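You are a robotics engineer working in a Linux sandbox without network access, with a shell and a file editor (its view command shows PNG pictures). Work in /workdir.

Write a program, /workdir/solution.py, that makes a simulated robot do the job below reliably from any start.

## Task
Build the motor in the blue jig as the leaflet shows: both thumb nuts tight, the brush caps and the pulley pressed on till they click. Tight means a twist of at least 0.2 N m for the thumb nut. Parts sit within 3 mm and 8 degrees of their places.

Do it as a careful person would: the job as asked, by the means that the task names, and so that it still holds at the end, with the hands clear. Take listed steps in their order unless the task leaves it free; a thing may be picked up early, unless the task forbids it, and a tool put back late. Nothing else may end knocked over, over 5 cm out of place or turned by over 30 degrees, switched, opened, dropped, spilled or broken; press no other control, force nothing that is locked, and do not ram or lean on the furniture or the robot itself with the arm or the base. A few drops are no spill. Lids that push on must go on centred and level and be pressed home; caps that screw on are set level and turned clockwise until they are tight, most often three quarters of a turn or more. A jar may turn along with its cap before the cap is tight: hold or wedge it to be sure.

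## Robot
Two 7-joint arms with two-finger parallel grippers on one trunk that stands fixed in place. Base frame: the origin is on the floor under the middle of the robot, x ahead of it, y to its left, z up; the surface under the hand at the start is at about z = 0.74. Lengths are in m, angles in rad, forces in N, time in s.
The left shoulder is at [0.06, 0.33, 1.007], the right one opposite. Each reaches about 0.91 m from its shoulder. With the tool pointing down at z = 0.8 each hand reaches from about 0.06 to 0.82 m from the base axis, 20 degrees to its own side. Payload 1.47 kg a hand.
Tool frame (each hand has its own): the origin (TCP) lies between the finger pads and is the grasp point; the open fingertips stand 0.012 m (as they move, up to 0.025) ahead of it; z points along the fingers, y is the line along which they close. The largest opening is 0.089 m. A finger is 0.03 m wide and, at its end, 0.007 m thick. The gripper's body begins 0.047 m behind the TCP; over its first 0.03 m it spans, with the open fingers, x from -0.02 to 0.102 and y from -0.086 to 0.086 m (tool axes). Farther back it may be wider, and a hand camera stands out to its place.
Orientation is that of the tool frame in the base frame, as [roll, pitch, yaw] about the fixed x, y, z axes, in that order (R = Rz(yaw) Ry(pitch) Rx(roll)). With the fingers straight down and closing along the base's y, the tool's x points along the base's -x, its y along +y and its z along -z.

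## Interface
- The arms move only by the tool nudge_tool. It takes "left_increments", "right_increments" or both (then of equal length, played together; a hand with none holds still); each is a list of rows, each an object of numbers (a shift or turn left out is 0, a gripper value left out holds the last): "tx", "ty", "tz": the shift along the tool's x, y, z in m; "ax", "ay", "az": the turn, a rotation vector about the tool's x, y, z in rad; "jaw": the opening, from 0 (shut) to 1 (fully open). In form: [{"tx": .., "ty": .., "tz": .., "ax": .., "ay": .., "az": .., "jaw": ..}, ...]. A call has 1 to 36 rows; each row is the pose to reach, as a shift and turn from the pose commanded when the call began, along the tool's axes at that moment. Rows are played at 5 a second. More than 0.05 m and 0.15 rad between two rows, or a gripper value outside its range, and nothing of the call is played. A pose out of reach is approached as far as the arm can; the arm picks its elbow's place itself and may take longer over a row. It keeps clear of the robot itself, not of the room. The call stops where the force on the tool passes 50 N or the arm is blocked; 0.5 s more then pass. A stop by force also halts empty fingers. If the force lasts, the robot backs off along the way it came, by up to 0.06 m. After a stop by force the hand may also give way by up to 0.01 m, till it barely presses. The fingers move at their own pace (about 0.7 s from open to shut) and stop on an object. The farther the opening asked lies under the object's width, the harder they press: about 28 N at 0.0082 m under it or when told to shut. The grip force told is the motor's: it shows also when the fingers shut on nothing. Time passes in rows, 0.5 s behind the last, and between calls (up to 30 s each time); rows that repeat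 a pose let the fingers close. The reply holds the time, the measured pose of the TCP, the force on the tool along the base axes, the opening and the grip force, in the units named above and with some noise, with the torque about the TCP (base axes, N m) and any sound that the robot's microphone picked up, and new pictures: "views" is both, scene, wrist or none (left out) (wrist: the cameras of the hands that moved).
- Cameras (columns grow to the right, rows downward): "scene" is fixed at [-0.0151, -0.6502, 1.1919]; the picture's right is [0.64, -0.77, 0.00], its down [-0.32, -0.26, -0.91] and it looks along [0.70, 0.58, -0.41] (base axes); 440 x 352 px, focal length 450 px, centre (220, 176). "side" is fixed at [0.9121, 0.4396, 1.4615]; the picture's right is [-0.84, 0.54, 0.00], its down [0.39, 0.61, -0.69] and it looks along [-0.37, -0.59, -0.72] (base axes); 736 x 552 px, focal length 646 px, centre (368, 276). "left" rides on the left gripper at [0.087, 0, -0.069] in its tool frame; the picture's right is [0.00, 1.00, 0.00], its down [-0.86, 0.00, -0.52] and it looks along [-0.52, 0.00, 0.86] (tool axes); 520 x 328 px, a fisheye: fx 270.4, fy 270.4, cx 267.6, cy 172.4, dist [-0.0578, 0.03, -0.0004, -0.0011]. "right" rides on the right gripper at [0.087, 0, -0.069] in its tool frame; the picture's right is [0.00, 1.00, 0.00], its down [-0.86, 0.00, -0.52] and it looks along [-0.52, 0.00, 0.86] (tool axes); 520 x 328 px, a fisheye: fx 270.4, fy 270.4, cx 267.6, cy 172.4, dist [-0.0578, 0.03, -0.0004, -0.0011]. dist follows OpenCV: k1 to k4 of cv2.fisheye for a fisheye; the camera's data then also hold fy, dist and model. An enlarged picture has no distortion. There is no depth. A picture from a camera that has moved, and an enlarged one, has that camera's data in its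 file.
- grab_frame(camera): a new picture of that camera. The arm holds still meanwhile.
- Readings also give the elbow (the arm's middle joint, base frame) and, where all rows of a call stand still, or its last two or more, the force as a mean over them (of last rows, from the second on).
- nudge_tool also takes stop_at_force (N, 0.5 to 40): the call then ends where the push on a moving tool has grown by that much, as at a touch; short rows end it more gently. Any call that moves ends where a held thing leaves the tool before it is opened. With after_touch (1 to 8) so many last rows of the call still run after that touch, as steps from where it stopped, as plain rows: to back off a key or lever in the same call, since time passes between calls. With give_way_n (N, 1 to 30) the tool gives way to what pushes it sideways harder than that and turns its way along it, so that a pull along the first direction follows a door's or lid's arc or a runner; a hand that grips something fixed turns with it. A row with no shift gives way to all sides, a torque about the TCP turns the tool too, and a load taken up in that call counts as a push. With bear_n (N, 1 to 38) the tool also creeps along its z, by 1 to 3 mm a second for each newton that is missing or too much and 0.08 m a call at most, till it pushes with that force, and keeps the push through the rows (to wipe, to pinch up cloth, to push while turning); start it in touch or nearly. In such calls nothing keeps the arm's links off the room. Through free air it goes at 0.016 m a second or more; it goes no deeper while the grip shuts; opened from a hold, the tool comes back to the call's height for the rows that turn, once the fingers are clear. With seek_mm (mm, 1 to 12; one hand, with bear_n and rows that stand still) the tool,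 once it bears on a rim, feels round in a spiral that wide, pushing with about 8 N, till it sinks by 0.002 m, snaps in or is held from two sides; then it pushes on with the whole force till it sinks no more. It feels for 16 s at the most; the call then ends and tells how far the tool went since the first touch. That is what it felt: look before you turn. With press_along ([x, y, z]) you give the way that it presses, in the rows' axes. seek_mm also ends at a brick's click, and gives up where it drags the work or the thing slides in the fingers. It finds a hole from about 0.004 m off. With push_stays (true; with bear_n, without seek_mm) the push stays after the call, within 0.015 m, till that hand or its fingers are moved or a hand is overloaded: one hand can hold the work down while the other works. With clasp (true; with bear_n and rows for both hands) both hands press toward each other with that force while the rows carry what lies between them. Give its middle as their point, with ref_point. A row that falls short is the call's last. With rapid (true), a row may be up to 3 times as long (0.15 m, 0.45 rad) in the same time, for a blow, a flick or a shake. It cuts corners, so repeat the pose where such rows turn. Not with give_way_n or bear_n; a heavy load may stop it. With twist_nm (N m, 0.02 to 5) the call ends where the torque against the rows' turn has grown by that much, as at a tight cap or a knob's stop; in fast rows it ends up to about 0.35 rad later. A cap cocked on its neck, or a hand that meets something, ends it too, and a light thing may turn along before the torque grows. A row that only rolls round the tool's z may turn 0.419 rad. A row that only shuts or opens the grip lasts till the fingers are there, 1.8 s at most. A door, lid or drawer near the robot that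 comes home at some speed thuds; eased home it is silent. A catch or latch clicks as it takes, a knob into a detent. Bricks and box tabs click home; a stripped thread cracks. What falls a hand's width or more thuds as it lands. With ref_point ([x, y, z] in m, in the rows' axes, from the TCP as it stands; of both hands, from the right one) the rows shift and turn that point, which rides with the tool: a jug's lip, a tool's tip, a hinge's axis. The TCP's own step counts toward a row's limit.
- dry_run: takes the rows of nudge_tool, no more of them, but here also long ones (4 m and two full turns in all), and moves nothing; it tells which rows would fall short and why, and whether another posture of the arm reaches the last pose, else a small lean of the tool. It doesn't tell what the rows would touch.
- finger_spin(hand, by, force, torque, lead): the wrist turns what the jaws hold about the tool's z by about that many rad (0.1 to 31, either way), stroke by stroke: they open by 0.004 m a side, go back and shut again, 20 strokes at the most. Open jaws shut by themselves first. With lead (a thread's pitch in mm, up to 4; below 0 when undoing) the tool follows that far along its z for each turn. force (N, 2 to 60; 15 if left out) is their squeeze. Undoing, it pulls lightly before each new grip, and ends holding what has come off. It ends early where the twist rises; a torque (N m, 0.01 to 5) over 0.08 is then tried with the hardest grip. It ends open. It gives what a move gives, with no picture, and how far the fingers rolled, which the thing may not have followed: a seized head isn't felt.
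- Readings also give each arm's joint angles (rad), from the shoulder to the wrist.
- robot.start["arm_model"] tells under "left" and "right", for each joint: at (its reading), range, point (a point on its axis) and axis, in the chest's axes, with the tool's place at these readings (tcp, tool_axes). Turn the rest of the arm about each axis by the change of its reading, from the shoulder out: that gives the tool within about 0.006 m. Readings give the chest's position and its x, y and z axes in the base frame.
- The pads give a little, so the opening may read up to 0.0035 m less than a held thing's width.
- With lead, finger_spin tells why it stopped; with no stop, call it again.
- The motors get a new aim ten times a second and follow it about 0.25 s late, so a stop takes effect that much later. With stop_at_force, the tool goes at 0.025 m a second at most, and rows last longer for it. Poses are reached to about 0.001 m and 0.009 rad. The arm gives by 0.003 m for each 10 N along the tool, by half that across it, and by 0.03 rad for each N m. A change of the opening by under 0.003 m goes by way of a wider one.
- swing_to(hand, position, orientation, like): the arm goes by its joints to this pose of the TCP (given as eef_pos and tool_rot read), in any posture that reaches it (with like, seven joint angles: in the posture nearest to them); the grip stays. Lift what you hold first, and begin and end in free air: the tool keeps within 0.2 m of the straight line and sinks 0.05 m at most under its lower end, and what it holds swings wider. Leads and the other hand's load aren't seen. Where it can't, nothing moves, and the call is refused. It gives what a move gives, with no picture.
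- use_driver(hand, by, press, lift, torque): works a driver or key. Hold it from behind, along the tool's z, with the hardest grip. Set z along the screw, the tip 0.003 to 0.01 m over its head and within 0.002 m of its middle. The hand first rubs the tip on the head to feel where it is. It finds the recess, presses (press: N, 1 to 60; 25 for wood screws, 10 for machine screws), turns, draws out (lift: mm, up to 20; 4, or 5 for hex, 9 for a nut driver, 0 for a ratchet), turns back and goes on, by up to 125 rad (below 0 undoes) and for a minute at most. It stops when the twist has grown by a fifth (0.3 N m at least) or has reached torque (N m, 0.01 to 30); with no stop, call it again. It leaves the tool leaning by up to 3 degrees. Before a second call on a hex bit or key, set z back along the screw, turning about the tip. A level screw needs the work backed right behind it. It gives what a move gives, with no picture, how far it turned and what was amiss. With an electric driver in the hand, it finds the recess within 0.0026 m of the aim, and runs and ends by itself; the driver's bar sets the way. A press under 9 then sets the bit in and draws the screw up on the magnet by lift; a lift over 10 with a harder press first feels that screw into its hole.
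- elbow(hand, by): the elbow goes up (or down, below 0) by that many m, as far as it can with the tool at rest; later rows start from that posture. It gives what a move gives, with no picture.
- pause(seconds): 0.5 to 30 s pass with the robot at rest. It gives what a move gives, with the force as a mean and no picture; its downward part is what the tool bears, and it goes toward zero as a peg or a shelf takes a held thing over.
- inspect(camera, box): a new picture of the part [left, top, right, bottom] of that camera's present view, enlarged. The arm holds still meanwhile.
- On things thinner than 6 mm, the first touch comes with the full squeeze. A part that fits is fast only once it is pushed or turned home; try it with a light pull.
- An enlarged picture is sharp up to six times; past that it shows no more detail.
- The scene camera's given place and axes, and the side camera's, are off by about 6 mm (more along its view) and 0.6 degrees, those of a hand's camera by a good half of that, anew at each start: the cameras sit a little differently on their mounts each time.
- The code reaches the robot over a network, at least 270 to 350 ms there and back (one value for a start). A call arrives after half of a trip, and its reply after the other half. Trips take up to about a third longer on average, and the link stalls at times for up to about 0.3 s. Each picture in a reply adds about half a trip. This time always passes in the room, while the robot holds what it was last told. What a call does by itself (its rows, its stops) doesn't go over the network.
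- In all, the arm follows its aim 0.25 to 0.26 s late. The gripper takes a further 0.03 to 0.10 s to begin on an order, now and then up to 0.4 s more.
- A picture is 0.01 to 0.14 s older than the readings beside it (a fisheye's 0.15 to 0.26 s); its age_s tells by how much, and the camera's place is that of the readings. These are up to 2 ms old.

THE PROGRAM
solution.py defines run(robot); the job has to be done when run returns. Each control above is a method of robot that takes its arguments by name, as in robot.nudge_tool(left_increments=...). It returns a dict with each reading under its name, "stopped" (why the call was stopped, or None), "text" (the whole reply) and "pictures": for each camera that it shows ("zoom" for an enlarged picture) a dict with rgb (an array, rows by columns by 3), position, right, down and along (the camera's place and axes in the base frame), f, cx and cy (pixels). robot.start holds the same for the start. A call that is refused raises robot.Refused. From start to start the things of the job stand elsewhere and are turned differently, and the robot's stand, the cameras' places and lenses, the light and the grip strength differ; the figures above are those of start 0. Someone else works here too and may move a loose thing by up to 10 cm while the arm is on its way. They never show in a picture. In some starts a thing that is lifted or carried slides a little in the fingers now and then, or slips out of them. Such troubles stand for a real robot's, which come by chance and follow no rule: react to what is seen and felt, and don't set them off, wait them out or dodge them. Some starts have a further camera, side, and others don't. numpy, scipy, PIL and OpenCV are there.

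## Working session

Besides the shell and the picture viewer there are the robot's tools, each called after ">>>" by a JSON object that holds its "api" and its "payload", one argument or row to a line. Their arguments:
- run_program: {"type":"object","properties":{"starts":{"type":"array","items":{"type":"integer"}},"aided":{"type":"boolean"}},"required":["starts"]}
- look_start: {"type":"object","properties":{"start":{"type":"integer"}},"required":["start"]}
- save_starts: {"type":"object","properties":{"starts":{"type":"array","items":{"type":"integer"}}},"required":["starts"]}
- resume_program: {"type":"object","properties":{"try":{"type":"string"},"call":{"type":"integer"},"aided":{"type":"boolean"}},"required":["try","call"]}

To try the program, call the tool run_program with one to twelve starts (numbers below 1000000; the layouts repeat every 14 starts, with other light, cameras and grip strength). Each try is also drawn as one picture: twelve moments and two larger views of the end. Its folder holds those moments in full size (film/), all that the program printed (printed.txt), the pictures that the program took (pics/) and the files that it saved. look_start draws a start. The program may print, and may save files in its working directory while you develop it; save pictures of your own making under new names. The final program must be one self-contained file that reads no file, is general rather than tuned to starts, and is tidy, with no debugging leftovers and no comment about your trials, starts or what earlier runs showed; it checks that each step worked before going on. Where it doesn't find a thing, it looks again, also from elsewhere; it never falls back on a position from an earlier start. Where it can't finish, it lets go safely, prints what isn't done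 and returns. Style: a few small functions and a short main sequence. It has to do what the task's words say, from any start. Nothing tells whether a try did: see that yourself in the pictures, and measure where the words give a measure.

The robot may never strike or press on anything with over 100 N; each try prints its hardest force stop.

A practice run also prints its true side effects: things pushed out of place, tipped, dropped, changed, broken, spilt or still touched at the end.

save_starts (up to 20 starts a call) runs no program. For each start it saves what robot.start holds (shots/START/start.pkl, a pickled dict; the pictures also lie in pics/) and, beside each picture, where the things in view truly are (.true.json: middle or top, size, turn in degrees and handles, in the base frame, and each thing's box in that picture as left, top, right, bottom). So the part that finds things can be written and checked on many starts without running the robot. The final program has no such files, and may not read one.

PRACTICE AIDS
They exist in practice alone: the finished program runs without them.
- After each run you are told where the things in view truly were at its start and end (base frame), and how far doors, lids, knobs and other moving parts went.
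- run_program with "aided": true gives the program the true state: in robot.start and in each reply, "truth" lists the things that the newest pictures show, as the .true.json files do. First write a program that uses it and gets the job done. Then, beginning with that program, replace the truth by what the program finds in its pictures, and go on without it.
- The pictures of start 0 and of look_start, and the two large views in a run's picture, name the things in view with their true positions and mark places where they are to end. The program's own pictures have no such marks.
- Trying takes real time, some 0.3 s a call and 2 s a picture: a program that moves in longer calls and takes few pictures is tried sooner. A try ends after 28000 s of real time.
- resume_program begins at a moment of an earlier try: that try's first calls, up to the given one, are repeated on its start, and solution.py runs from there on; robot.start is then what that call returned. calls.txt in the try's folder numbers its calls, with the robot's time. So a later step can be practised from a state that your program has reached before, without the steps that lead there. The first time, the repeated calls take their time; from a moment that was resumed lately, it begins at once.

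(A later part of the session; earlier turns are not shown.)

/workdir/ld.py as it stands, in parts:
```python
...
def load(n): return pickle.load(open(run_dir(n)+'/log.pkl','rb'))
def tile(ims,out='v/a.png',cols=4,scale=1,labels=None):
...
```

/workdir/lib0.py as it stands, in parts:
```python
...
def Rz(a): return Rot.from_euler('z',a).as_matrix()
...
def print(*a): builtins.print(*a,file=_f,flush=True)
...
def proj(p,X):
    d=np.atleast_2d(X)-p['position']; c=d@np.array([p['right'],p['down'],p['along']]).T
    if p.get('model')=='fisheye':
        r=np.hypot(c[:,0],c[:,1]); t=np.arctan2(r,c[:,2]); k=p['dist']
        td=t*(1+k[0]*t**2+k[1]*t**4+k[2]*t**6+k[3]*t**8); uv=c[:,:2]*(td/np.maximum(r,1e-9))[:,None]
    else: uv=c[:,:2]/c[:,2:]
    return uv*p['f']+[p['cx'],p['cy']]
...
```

View /workdir/v/b.png

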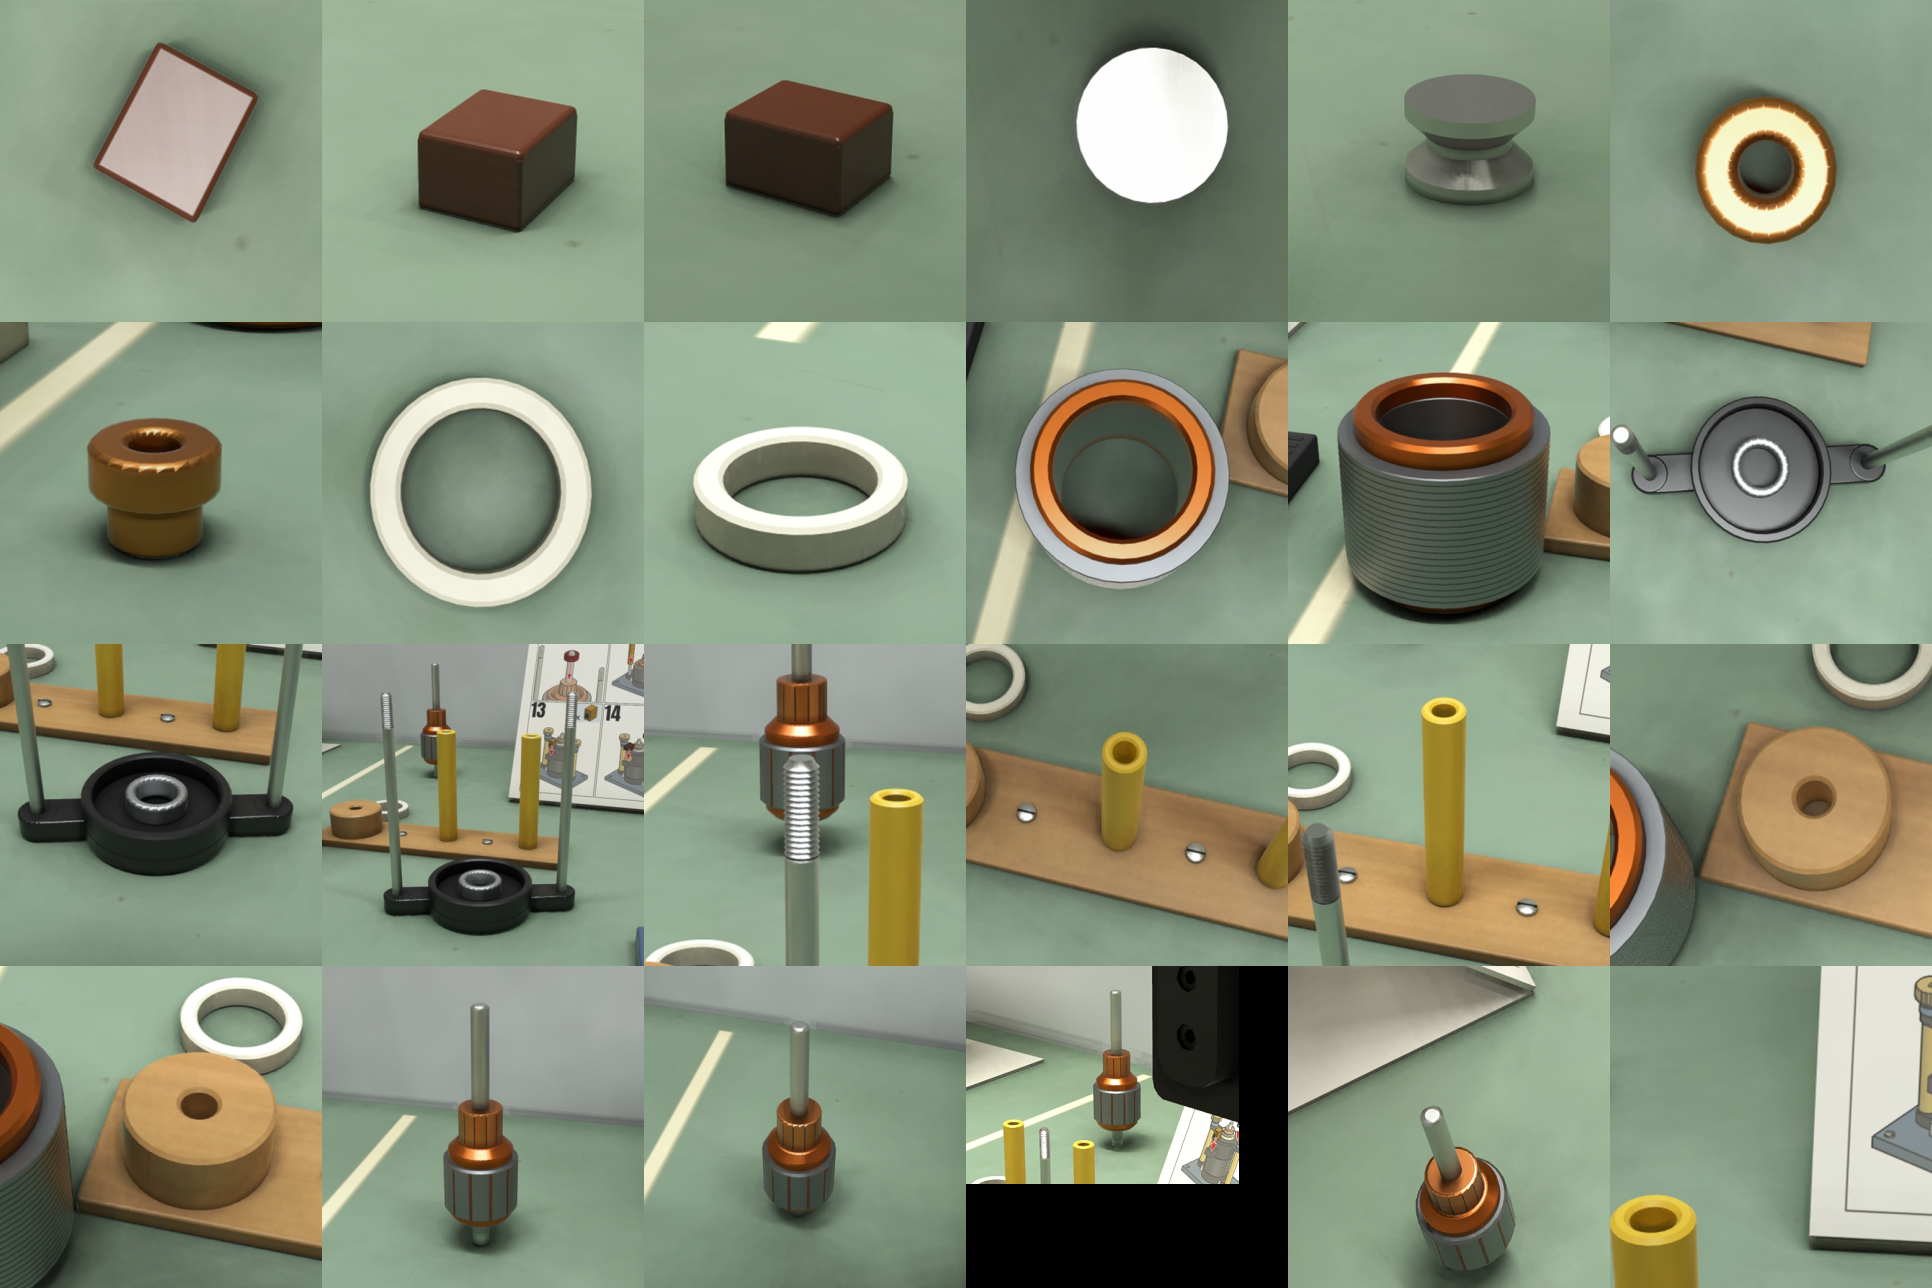

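```bash
cd /workdir; cat > cal0.py <<'E'
from ld import *
from lib0 import proj,Rz,Rot
from scipy.optimize import least_squares
from scipy.ndimage import map_coordinates
L=[l for l in load(5) if l['tag']=='cal']
def fix(p,m):
    A=np.array([p['right'],p['down'],p['along']]).T; U,_,V=np.linalg.svd(A); A=U@V
    B=A@Rot.from_rotvec(m[3:6]).as_matrix()
    return dict(p,position=p['position']+A@m[:3],right=B[:,0],down=B[:,1],along=B[:,2],f=p['f']*(1+(m[6] if len(m)>6 else 0)))
def verts(hx,hy,H,b=.0006):
    return np.array([[sx*(hx-a),sy*(hy-c),z] for sx in(1,-1) for sy in(1,-1) for a,c,z in((0,b,-H+b),(b,0,-H+b),(b,b,-H),(0,b,-b),(b,0,-b),(b,b,0))])
def contour(p):
    im=cv2.GaussianBlur(p['rgb'].astype(np.float32),(0,0),1); m=(im[...,2]-im[...,1]>-4).astype(np.uint8)
    m=cv2.morphologyEx(m,cv2.MORPH_OPEN,np.ones((7,7)))
    c=max(cv2.findContours(m,0,1)[0],key=cv2.contourArea)[:,0].astype(float)
    t=np.roll(c,-6,0)-np.roll(c,6,0); t/=np.linalg.norm(t,axis=1)[:,None]; n=np.c_[-t[:,1],t[:,0]]
    if (n*(c-c.mean(0))).sum()<0: n=-n
    s=np.arange(-3,3.01,.25); q=c[:,None]+n[:,None]*s[:,None]
    ch=map_coordinates(im[...,1]-im[...,2],[q[...,1],q[...,0]],order=3); g=np.diff(ch,axis=1).clip(0)**2
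    o=(g*(s[1:]+s[:-1])/2).sum(1)/(g.sum(1)+1e-9)
    return (c+n*o[:,None])[::4]
def dist(c,uv):
    h=uv[cv2.convexHull(uv.astype(np.float32),returnPoints=False)[:,0]]; t=np.roll(h,-1,0)-h; n=np.c_[t[:,1],-t[:,0]]/np.linalg.norm(t,axis=1)[:,None]
    return ((c[:,None]-h)*n).sum(2).max(1)
if __name__=='__main__':
  M={}
  for hand in('right','left'):
    V=[l for l in L if l['hand']==hand]; C=[contour(l['pic']) for l in V]
    for mode in('free','f','fixed'):
        def res(x):
            m=x[:7].copy(); J=x[7:11].copy(); d=x[11:].copy()
            if mode!='f': m[6]=0
            if mode=='fixed': J[2]=.75; d[2]=.01
            X=verts(*d)@Rz(J[3]).T+J[:3]
            return np.concatenate([dist(c,proj(fix(l['pic'],m),X)) for l,c in zip(V,C)]+[x[:7]*.01])
        r=least_squares(res,np.r_[np.zeros(7),.55,-.135,.75,0,.04,.06,.01],loss='soft_l1',f_scale=.3,x_scale=1e-3)
        r=least_squares(res,r.x,loss='cauchy',f_scale=.3,x_scale=1e-3)
        print(hand,mode,(r.x*1000).round(2),np.median(abs(r.fun)))
    M[hand]=r.x[:6]
    print(np.array([(l['P']-(l['pic']['position']-l['R']@[.087,0,-.069]))*1000 for l in V]).round(1).T)
  pickle.dump(M,open('mount0.pkl','wb'))
E
python3 cal0.py
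```

```text
right free [   1.83   -3.11   -3.14    5.07   -9.18   -6.12    0.    562.97 -144.06  749.71    0.79   41.92   64.96    1.55] 0.133858488965231
right f [   1.83   -3.1    -3.16    5.34   -9.02   -6.56    0.83  562.97 -144.04  749.71    1.27   41.89   64.92    1.57] 0.13311243849265963
right fixed [       2.72       -4.09        0.1         5.85      -16.          3.64        3.73      562.7      -144.06 98737376.67      -10.55       41.26       64.04
       10.  ] 0.2123468138043223
[[ 0.7  1.1  1.1  1.   1.3  0.9  1.1  1.4]
 [-0.7 -0.5 -0.8 -0.6 -0.8 -1.2 -0.7 -0.7]
 [-0.7 -0.1 -0.6 -0.6 -0.6 -0.9 -0.8 -0.6]]
left free [   0.8     1.76   -0.36   -0.88   -2.2    -3.83   -0.    564.27 -144.26  750.77    6.05   42.07   65.18    3.07] 0.1546694032898266
left f [   0.81    1.77   -0.35   -0.63   -2.23   -3.82    0.68  564.27 -144.25  750.75    6.03   42.05   65.15    3.  ] 0.15701536559951235
left fixed [      0.7        2.29       0.83       2.57       3.22     -17.37       0.03     564.68    -144.07 9609044.24      20.49      41.87      65.14      10.  ] 0.2590400121016785
[[-0.7 -0.3 -0.   0.  -0.3 -0.3 -0.5 -0.1]
 [-0.4 -0.8 -0.8 -0.2 -0.4 -0.2 -0.1 -1.1]
 [-1.2 -1.  -1.6 -1.5 -1.7 -1.1 -1.8 -1.8]]
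```

```bash
cd /workdir; cat > t.py <<'E'
from ld import *
from lib0 import *
from builtins import print
for h in('right','left'):
    V=[l for n in(5,6,7) for l in load(n) if l['hand']==h and l['tag']!='calraw']
    A=[];b=[];Q=[]
    for l in V:
        p=l['pic'];C=np.array([p['right'],p['down'],p['along']]).T
        Q.append(l['R'].T@C)
    Qm=Rot.from_matrix(Q).mean(); print(Qm.as_matrix().round(5), (Qm.inv()*Rot.from_matrix(Q)).as_rotvec().std(0))
    for l in V:
        p=l['pic'];C=np.array([p['right'],p['down'],p['along']]).T
        A.append(np.c_[C@Qm.as_matrix().T,np.eye(3)]);b.append(p['position']-l['P'])
    x=np.linalg.lstsq(np.vstack(A),np.concatenate(b),rcond=None)[0]
    print(x*1000); print(((np.vstack(A)@x-np.concatenate(b))*1000).reshape(-1,3).T.round(1))
for s in range(14):
    d=pickle.load(open(f'shots/{s}/start.pkl','rb'))
    print(s,[((d['pictures'][h]['position']-d[h+'_eef_pos']-[-.087,0,.069])*1000).round(1) for h in('left','right')])
E
python3 t.py
```

```text
[[ 0.0002 -0.8559 -0.5171]
 [ 1.      0.0003 -0.0001]
 [ 0.0002 -0.5171  0.8559]] [0.0007 0.0006 0.0006]
[ 86.6974   0.03   -69.2394  -1.0363   0.7253   0.3572]
[[ 0.   0.2 -0.1 -0.4  0.2 -0.   0.2  0.1  0.   0.1  0.  -0.   0.   0.3 -0.   0.1 -0.1  0.1 -0.2 -0.2  0.1  0.2 -0.3 -0.  -0.1 -0.  -0.  -0.2  0.1 -0.1  0.2]
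 [-0.   0.1 -0.3  0.1  0.1 -0.2  0.3  0.  -0.1  0.1 -0.1  0.5 -0.1  0.2 -0.1 -0.1 -0.   0.  -0.   0.2  0.   0.1 -0.3 -0.   0.1  0.  -0.2 -0.1  0.1  0.1 -0.2]
 [-0.   0.3 -0.  -0.1 -0.1 -0.5 -0.  -0.   0.2  0.1  0.   0.2 -0.2 -0.1  0.1 -0.1  0.  -0.  -0.2 -0.  -0.1  0.3  0.2 -0.2 -0.2  0.1  0.  -0.1  0.2  0.2 -0.1]]
[[ 0.0002 -0.8558 -0.5173]
 [ 1.      0.0002  0.0001]
 [ 0.0001 -0.5173  0.8558]] [0.0008 0.0007 0.0008]
[ 86.673   -0.0481 -69.4955   0.3306   0.5219   1.183 ]
[[ 0.1  0.3  0.  -0.  -0.2  0.1 -0.1 -0.2  0.1  0.2 -0.3 -0.1  0.1 -0.1 -0.2  0.1 -0.2  0.3  0.4 -0.3 -0.2 -0.2  0.1  0.1  0.2]
 [ 0.   0.1 -0.1  0.2 -0.  -0.1  0.2 -0.5 -0.1 -0.  -0.1  0.1  0.3  0.1 -0.7  0.5  0.   0.   0.1 -0.1 -0.   0.  -0.3  0.4 -0.1]
 [ 0.6  0.5  0.  -0.  -0.1  0.6 -0.  -0.1  0.3  0.1 -0.1 -0.  -0.1 -0.2 -0.4 -0.3 -0.2 -0.   0.3  0.  -0.3 -0.2 -0.1 -0.1 -0. ]]
0 [array([0.5, 0.6, 1.8]), array([-0.8,  1. ,  0.8])]
1 [array([0.6, 0.3, 1.5]), array([-0.5,  0.6,  0.3])]
2 [array([ 1.1, -0.3,  1.5]), array([0.8, 1.3, 0.4])]
3 [array([0.3, 0.4, 1.6]), array([-0.6,  0.4,  0.5])]
4 [array([-0.2,  0.2,  1.4]), array([-0.6, -0.9,  0.3])]
5 [array([ 0.4, -0.5,  1.4]), array([0.9, 0.7, 0.4])]
6 [array([ 0.5, -0.6,  1.5]), array([1.2, 0.5, 0.6])]
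7 [array([ 0.1, -0.8,  2.2]), array([ 1.6, -0.5,  0.4])]
8 [array([0.6, 0.1, 1.5]), array([-1. ,  0.7,  0.4])]
9 [array([ 0.6, -0.5,  1.1]), array([1. , 0.5, 0.2])]
10 [array([-0.1,  0.7,  1.8]), array([-1. , -0.5,  0.5])]
11 [array([-0.1,  0.3,  1.4]), array([-0.6, -0.6,  0.4])]
12 [array([ 0.2, -0.1,  1.6]), array([-0.1, -0.8,  0.4])]
13 [array([0.3, 0.4, 1.6]), array([-1. ,  0.1,  0.8])]
```

```bash
cd /workdir; cat > t.py <<'E'
from cal0 import *
Q=np.array([[0,-.8559,-.5172],[1,0,0],[0,-.5172,.8559]]); c0=np.array([.0867,0,-.0693])
def eef(l):
    p=l['pic'];C=np.array([p['right'],p['down'],p['along']]).T
    return dict(p,position=l['P']+C@Q.T@c0)
if __name__=='__main__':
  for hand in('right','left'):
    V=[l for l in L if l['hand']==hand]; C=[contour(l['pic']) for l in V]
    for mode in('cam','eef'):
        P=[l['pic'] if mode=='cam' else eef(l) for l in V]
        def res(x,idx=range(8)):
            X=verts(*x[10:])@Rz(x[9]).T+x[6:9]
            return np.concatenate([dist(C[i],proj(fix(P[i],x[:6]),X)) for i in idx])
        r=least_squares(res,np.r_[np.zeros(6),.563,-.144,.75,0,.042,.065,.002],loss='soft_l1',f_scale=.3,x_scale=1e-3)
        r=least_squares(res,r.x,loss='cauchy',f_scale=.3,x_scale=1e-3)
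        print(hand,mode,(r.x*1000).round(2),np.median(abs(r.fun)))
        print(np.array([least_squares(lambda d:res(r.x+np.r_[np.zeros(6),d,0,0,0],[i]),np.zeros(4),loss='cauchy',f_scale=.3,x_scale=1e-3).x*1000 for i in range(8)]).T.round(2))
E
python3 t.py
```

```text
right cam [   1.83   -3.11   -3.14    5.07   -9.18   -6.12  562.97 -144.06  749.71    0.79   41.92   64.96    1.55] 0.1353387312601546
[[ 0.05 -0.01  0.01  0.1  -0.02  0.01 -0.18  0.  ]
 [-0.07 -0.17  0.04  0.01  0.03  0.34 -0.44  0.02]
 [-0.04 -0.14  0.02  0.04  0.04  0.34 -0.12  0.04]
 [ 0.64  0.52 -0.11 -0.16 -0.61  0.52 -0.05 -0.39]]
right eef [   1.64   -3.89   -3.1     3.22   -8.66   -5.15  563.95 -144.83  749.15    0.11   41.88   64.94    2.42] 0.14822559611608344
[[ 0.04  0.12 -0.07 -0.01  0.08 -0.08  0.02  0.01]
 [-0.01  0.11 -0.07  0.1   0.04 -0.07 -0.   -0.03]
 [-0.06  0.27 -0.06  0.06 -0.08 -0.08 -0.23  0.15]
 [ 0.63  0.43  0.14 -0.16 -0.81  0.37 -0.1  -0.37]]
left cam [   0.8     1.76   -0.36   -0.88   -2.2    -3.83  564.27 -144.26  750.77    6.05   42.07   65.18    3.07] 0.1558151934288694
[[-0.13  0.02  0.02 -0.01  0.05 -0.02  0.07  0.07]
 [ 0.04  0.15 -0.02 -0.02 -0.13 -0.06 -0.07  0.01]
 [-0.17  0.16  0.25  0.09 -0.38 -0.13 -0.43  0.34]
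 [ 1.1   0.11 -0.09 -0.16 -1.1  -0.59 -1.22  1.25]]
left eef [   1.54    1.09    2.69    0.74   -9.31    8.56  563.72 -144.87  749.11   -8.26   41.65   64.51    4.04] 0.17469731180454495
[[-0.03  0.03  0.01  0.05  0.09 -0.01 -0.03  0.17]
 [ 0.22  0.17  0.    0.02 -0.31 -0.04  0.03 -0.09]
 [ 0.2   0.58  0.08 -0.21 -0.66  0.17 -0.14  1.18]
 [ 1.17  0.45 -0.29 -0.2  -1.16 -0.63 -1.15  1.33]]
```

```bash
cd /workdir; cat > meas.py <<'E'
from cal0 import *
Q=np.array([[0,-.8559,-.5172],[1,0,0],[0,-.5172,.8559]]); c0=np.array([.0867,0,-.0693])
def eef(l):
    p=l['pic'];C=np.array([p['right'],p['down'],p['along']]).T
    return dict(p,position=l['P']+C@Q.T@c0)
import os
if not os.path.exists('m0.pkl'):
  M={}
  for hand in('right','left'):
    V=[l for l in L if l['hand']==hand]; C=[contour(l['pic']) for l in V]; P=[eef(l) for l in V]
    def res(x):
        X=np.array([[a*.042,b*.065,0] for a in(1,-1) for b in(1,-1)])+[.56395,-.14483,.749]
        return np.concatenate([dist(C[i],proj(fix(P[i],x[:6]),X)) for i in range(8)])
    r=least_squares(res,np.zeros(6),loss='soft_l1',f_scale=.3,x_scale=1e-3)
    r=least_squares(res,r.x,loss='cauchy',f_scale=.3,x_scale=1e-3); M[hand]=r.x; print(r.x*1000,np.median(abs(r.fun)))
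  pickle.dump(M,open('m0.pkl','wb'))
M=pickle.load(open('m0.pkl','rb'))
A={}
for n in(6,7):
    for l in load(n):
        A.setdefault(l['tag'],[]).append(fix(eef(l),M[l['hand']]) if l['hand'] in M else l['pic'])
def plane(p,O,ex,ey,xr,yr,px=640,gamma=1,step=5):
    s=px/max(xr[1]-xr[0],yr[1]-yr[0]); xs=np.arange(xr[0],xr[1],1/s); ys=np.arange(yr[1],yr[0],-1/s)
    G=np.array(O)+(xs[None,:,None]*np.array(ex)+ys[:,None,None]*np.array(ey))/1000
    uv=proj(p,G.reshape(-1,3)).reshape(len(ys),len(xs),2).astype(np.float32)
    im=cv2.remap(p['rgb'],uv,None,cv2.INTER_CUBIC); im=(255*(im/255.)**gamma).astype(np.uint8); g=im.copy()
    for x in range(int(np.ceil(xr[0]/step))*step,int(xr[1])+1,step):
        u=int(round((x-xr[0])*s)); cv2.line(g,(u,0),(u,9999),(255,0,255) if x%(2*step)==0 else (0,255,255))
    for y in range(int(np.ceil(yr[0]/step))*step,int(yr[1])+1,step):
        v=int(round((yr[1]-y)*s)); cv2.line(g,(0,v),(9999,v),(255,0,255) if y%(2*step)==0 else (0,255,255))
    im=cv2.addWeighted(im,.7,g,.3,0)
    for x in range(int(np.ceil(xr[0]/step/2))*step*2,int(xr[1])+1,step*2): cv2.putText(im,str(x),(int((x-xr[0])*s)+1,12),0,.4,(255,255,0),1,cv2.LINE_AA)
    for y in range(int(np.ceil(yr[0]/step/2))*step*2,int(yr[1])+1,step*2): cv2.putText(im,str(y),(1,int((yr[1]-y)*s)-1),0,.4,(255,255,0),1,cv2.LINE_AA)
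    return im
def top(p,O,yaw,r,**k): return plane(p,O,Rz(yaw)[:,0],Rz(yaw)[:,1],(-r,r),(-r,r),**k)
def side(p,O,r,yr,**k):
    d=np.array(O)-p['position']; ex=np.array([d[1],-d[0],0]); ex/=np.linalg.norm(ex)
    return plane(p,O,ex,[0,0,1],(-r,r),yr,**k)
def tri(ps,uvs):
    A_=0;b=0
    for p,uv in zip(ps,uvs):
        d=ray(p,np.array(uv,float))[0]; d/=np.linalg.norm(d); N=np.eye(3)-np.outer(d,d); A_=A_+N; b=b+N@p['position']
    return np.linalg.solve(A_,b)
E
python3 - <<'E'
from meas import *
r=np.radians
tile([top(A['top'][0],(.577,-.287,.780),r(-77),56,gamma=.8),side(A['top'][1],(.577,-.287,.74),56,(-30,82),gamma=.5),side(A['top'][3],(.577,-.287,.74),56,(-30,82),gamma=.5),
top(A['bell'][0],(.621,.004,.75),r(106),56,gamma=.7),plane(A['bell'][1],(.621,.004,.74),Rz(r(-74))[:,0],[0,0,1],(-56,56),(-40,72),gamma=.5),side(A['arm'][0],(.877,.114,.74),30,(-5,123))],cols=3)
E
```

```text
[ 1.4878 -3.8793 -3.9871  2.1318 -8.3676 -5.0121] 0.21750438138306194
[ 0.1836  1.3261  0.1288 -1.5607 -2.0377  2.9672] 0.2810591281815249
```

View /workdir/v/a.png

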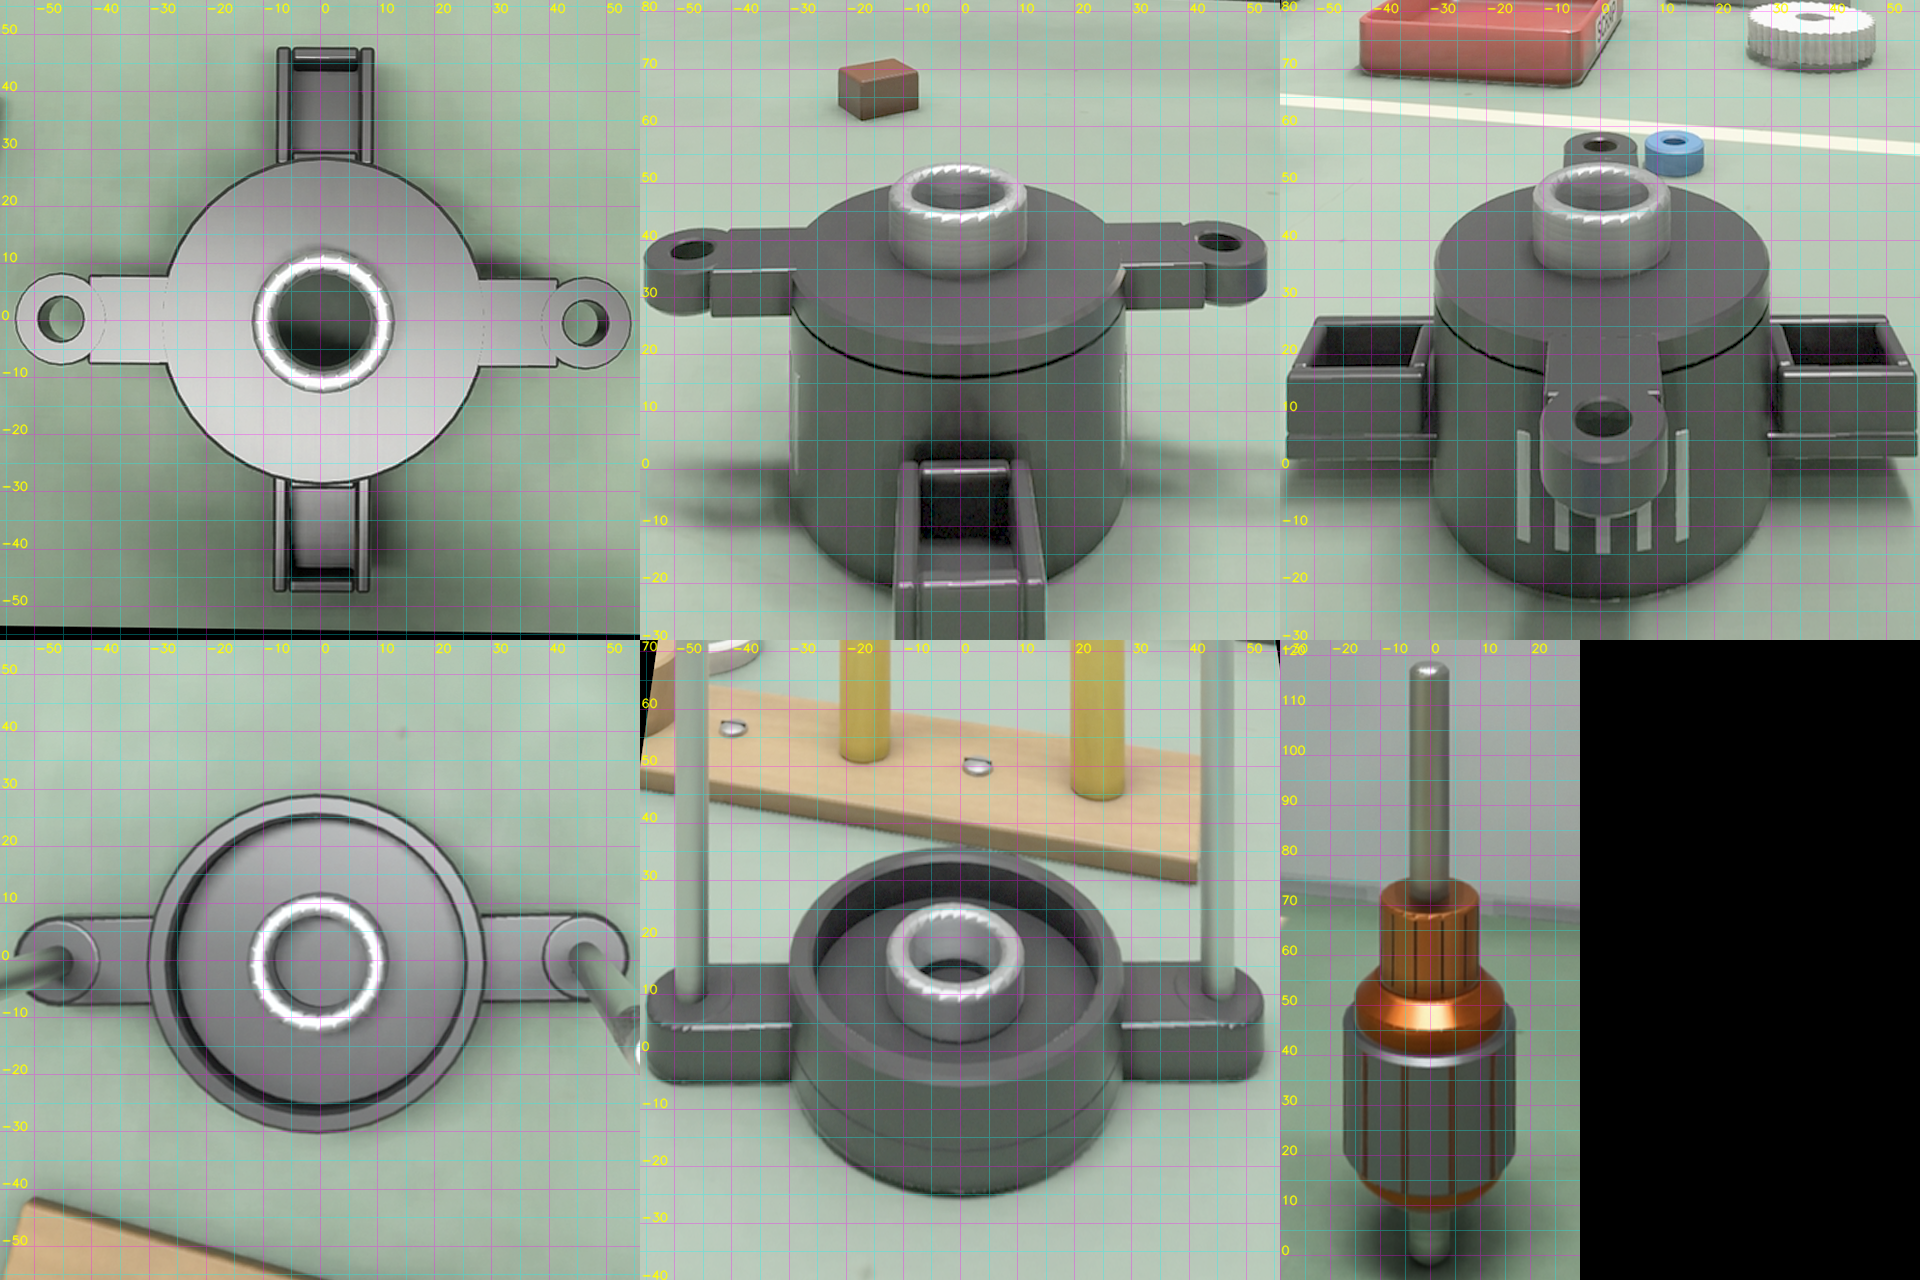

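```bash
cd /workdir; python3 - <<'E'
from meas import *
r=np.radians
def uv(x,y,c): return 519-(np.array([x-c*322.4,y]))/.62
cap=tri(A['cap'],[uv(176,132,0),uv(499,121,1),uv(810,106,2)]); pul=tri(A['pulley'],[uv(1152,125,3),uv(1470,98,4)]); print(cap,pul)
c=onz(A['cap'][0],[uv(160,42,0),uv(259,95,0)],cap[2]); yaw=np.arctan2(*(c[1]-c[0])[1::-1])
k=dict(px=470)
tile([top(A['cap'][0],cap-[0,0,.0008],yaw,16,**k),side(A['pulley'][1],np.r_[pul[:2],.74],18,(-9,27),**k),side(A['bush'][1],(.52,.153,.74),18,(-9,27),**k),top(A['bush'][0],(.52,.153,.757),0,14,**k),
top(A['oil'][0],(.417,.17,.747),0,20,**k),side(A['field'][1],(.665,.172,.74),45,(-20,70),**k),side(A['nut'][1],(.714,-.386,.74),18,(-9,27),gamma=.6,**k),top(A['washer'][0],(.583,-.42,.747),0,12,**k),
top(A['nut'][0],(.714,-.386,.755),0,15,**k),top(A['top'][2],np.array((.577,-.287,.762))+Rz(r(-77))@[0,.041,0],r(-77.5),15,gamma=.7,**k),top(A['holder'][0],(.699,.125,.762),0,35,**k),side(A['holder'][1],(.699,.125,.74),35,(-25,45),**k)],cols=4)
E
```

```text
[ 0.403  -0.3498  0.7539] [ 0.3477 -0.1858  0.756 ]
```

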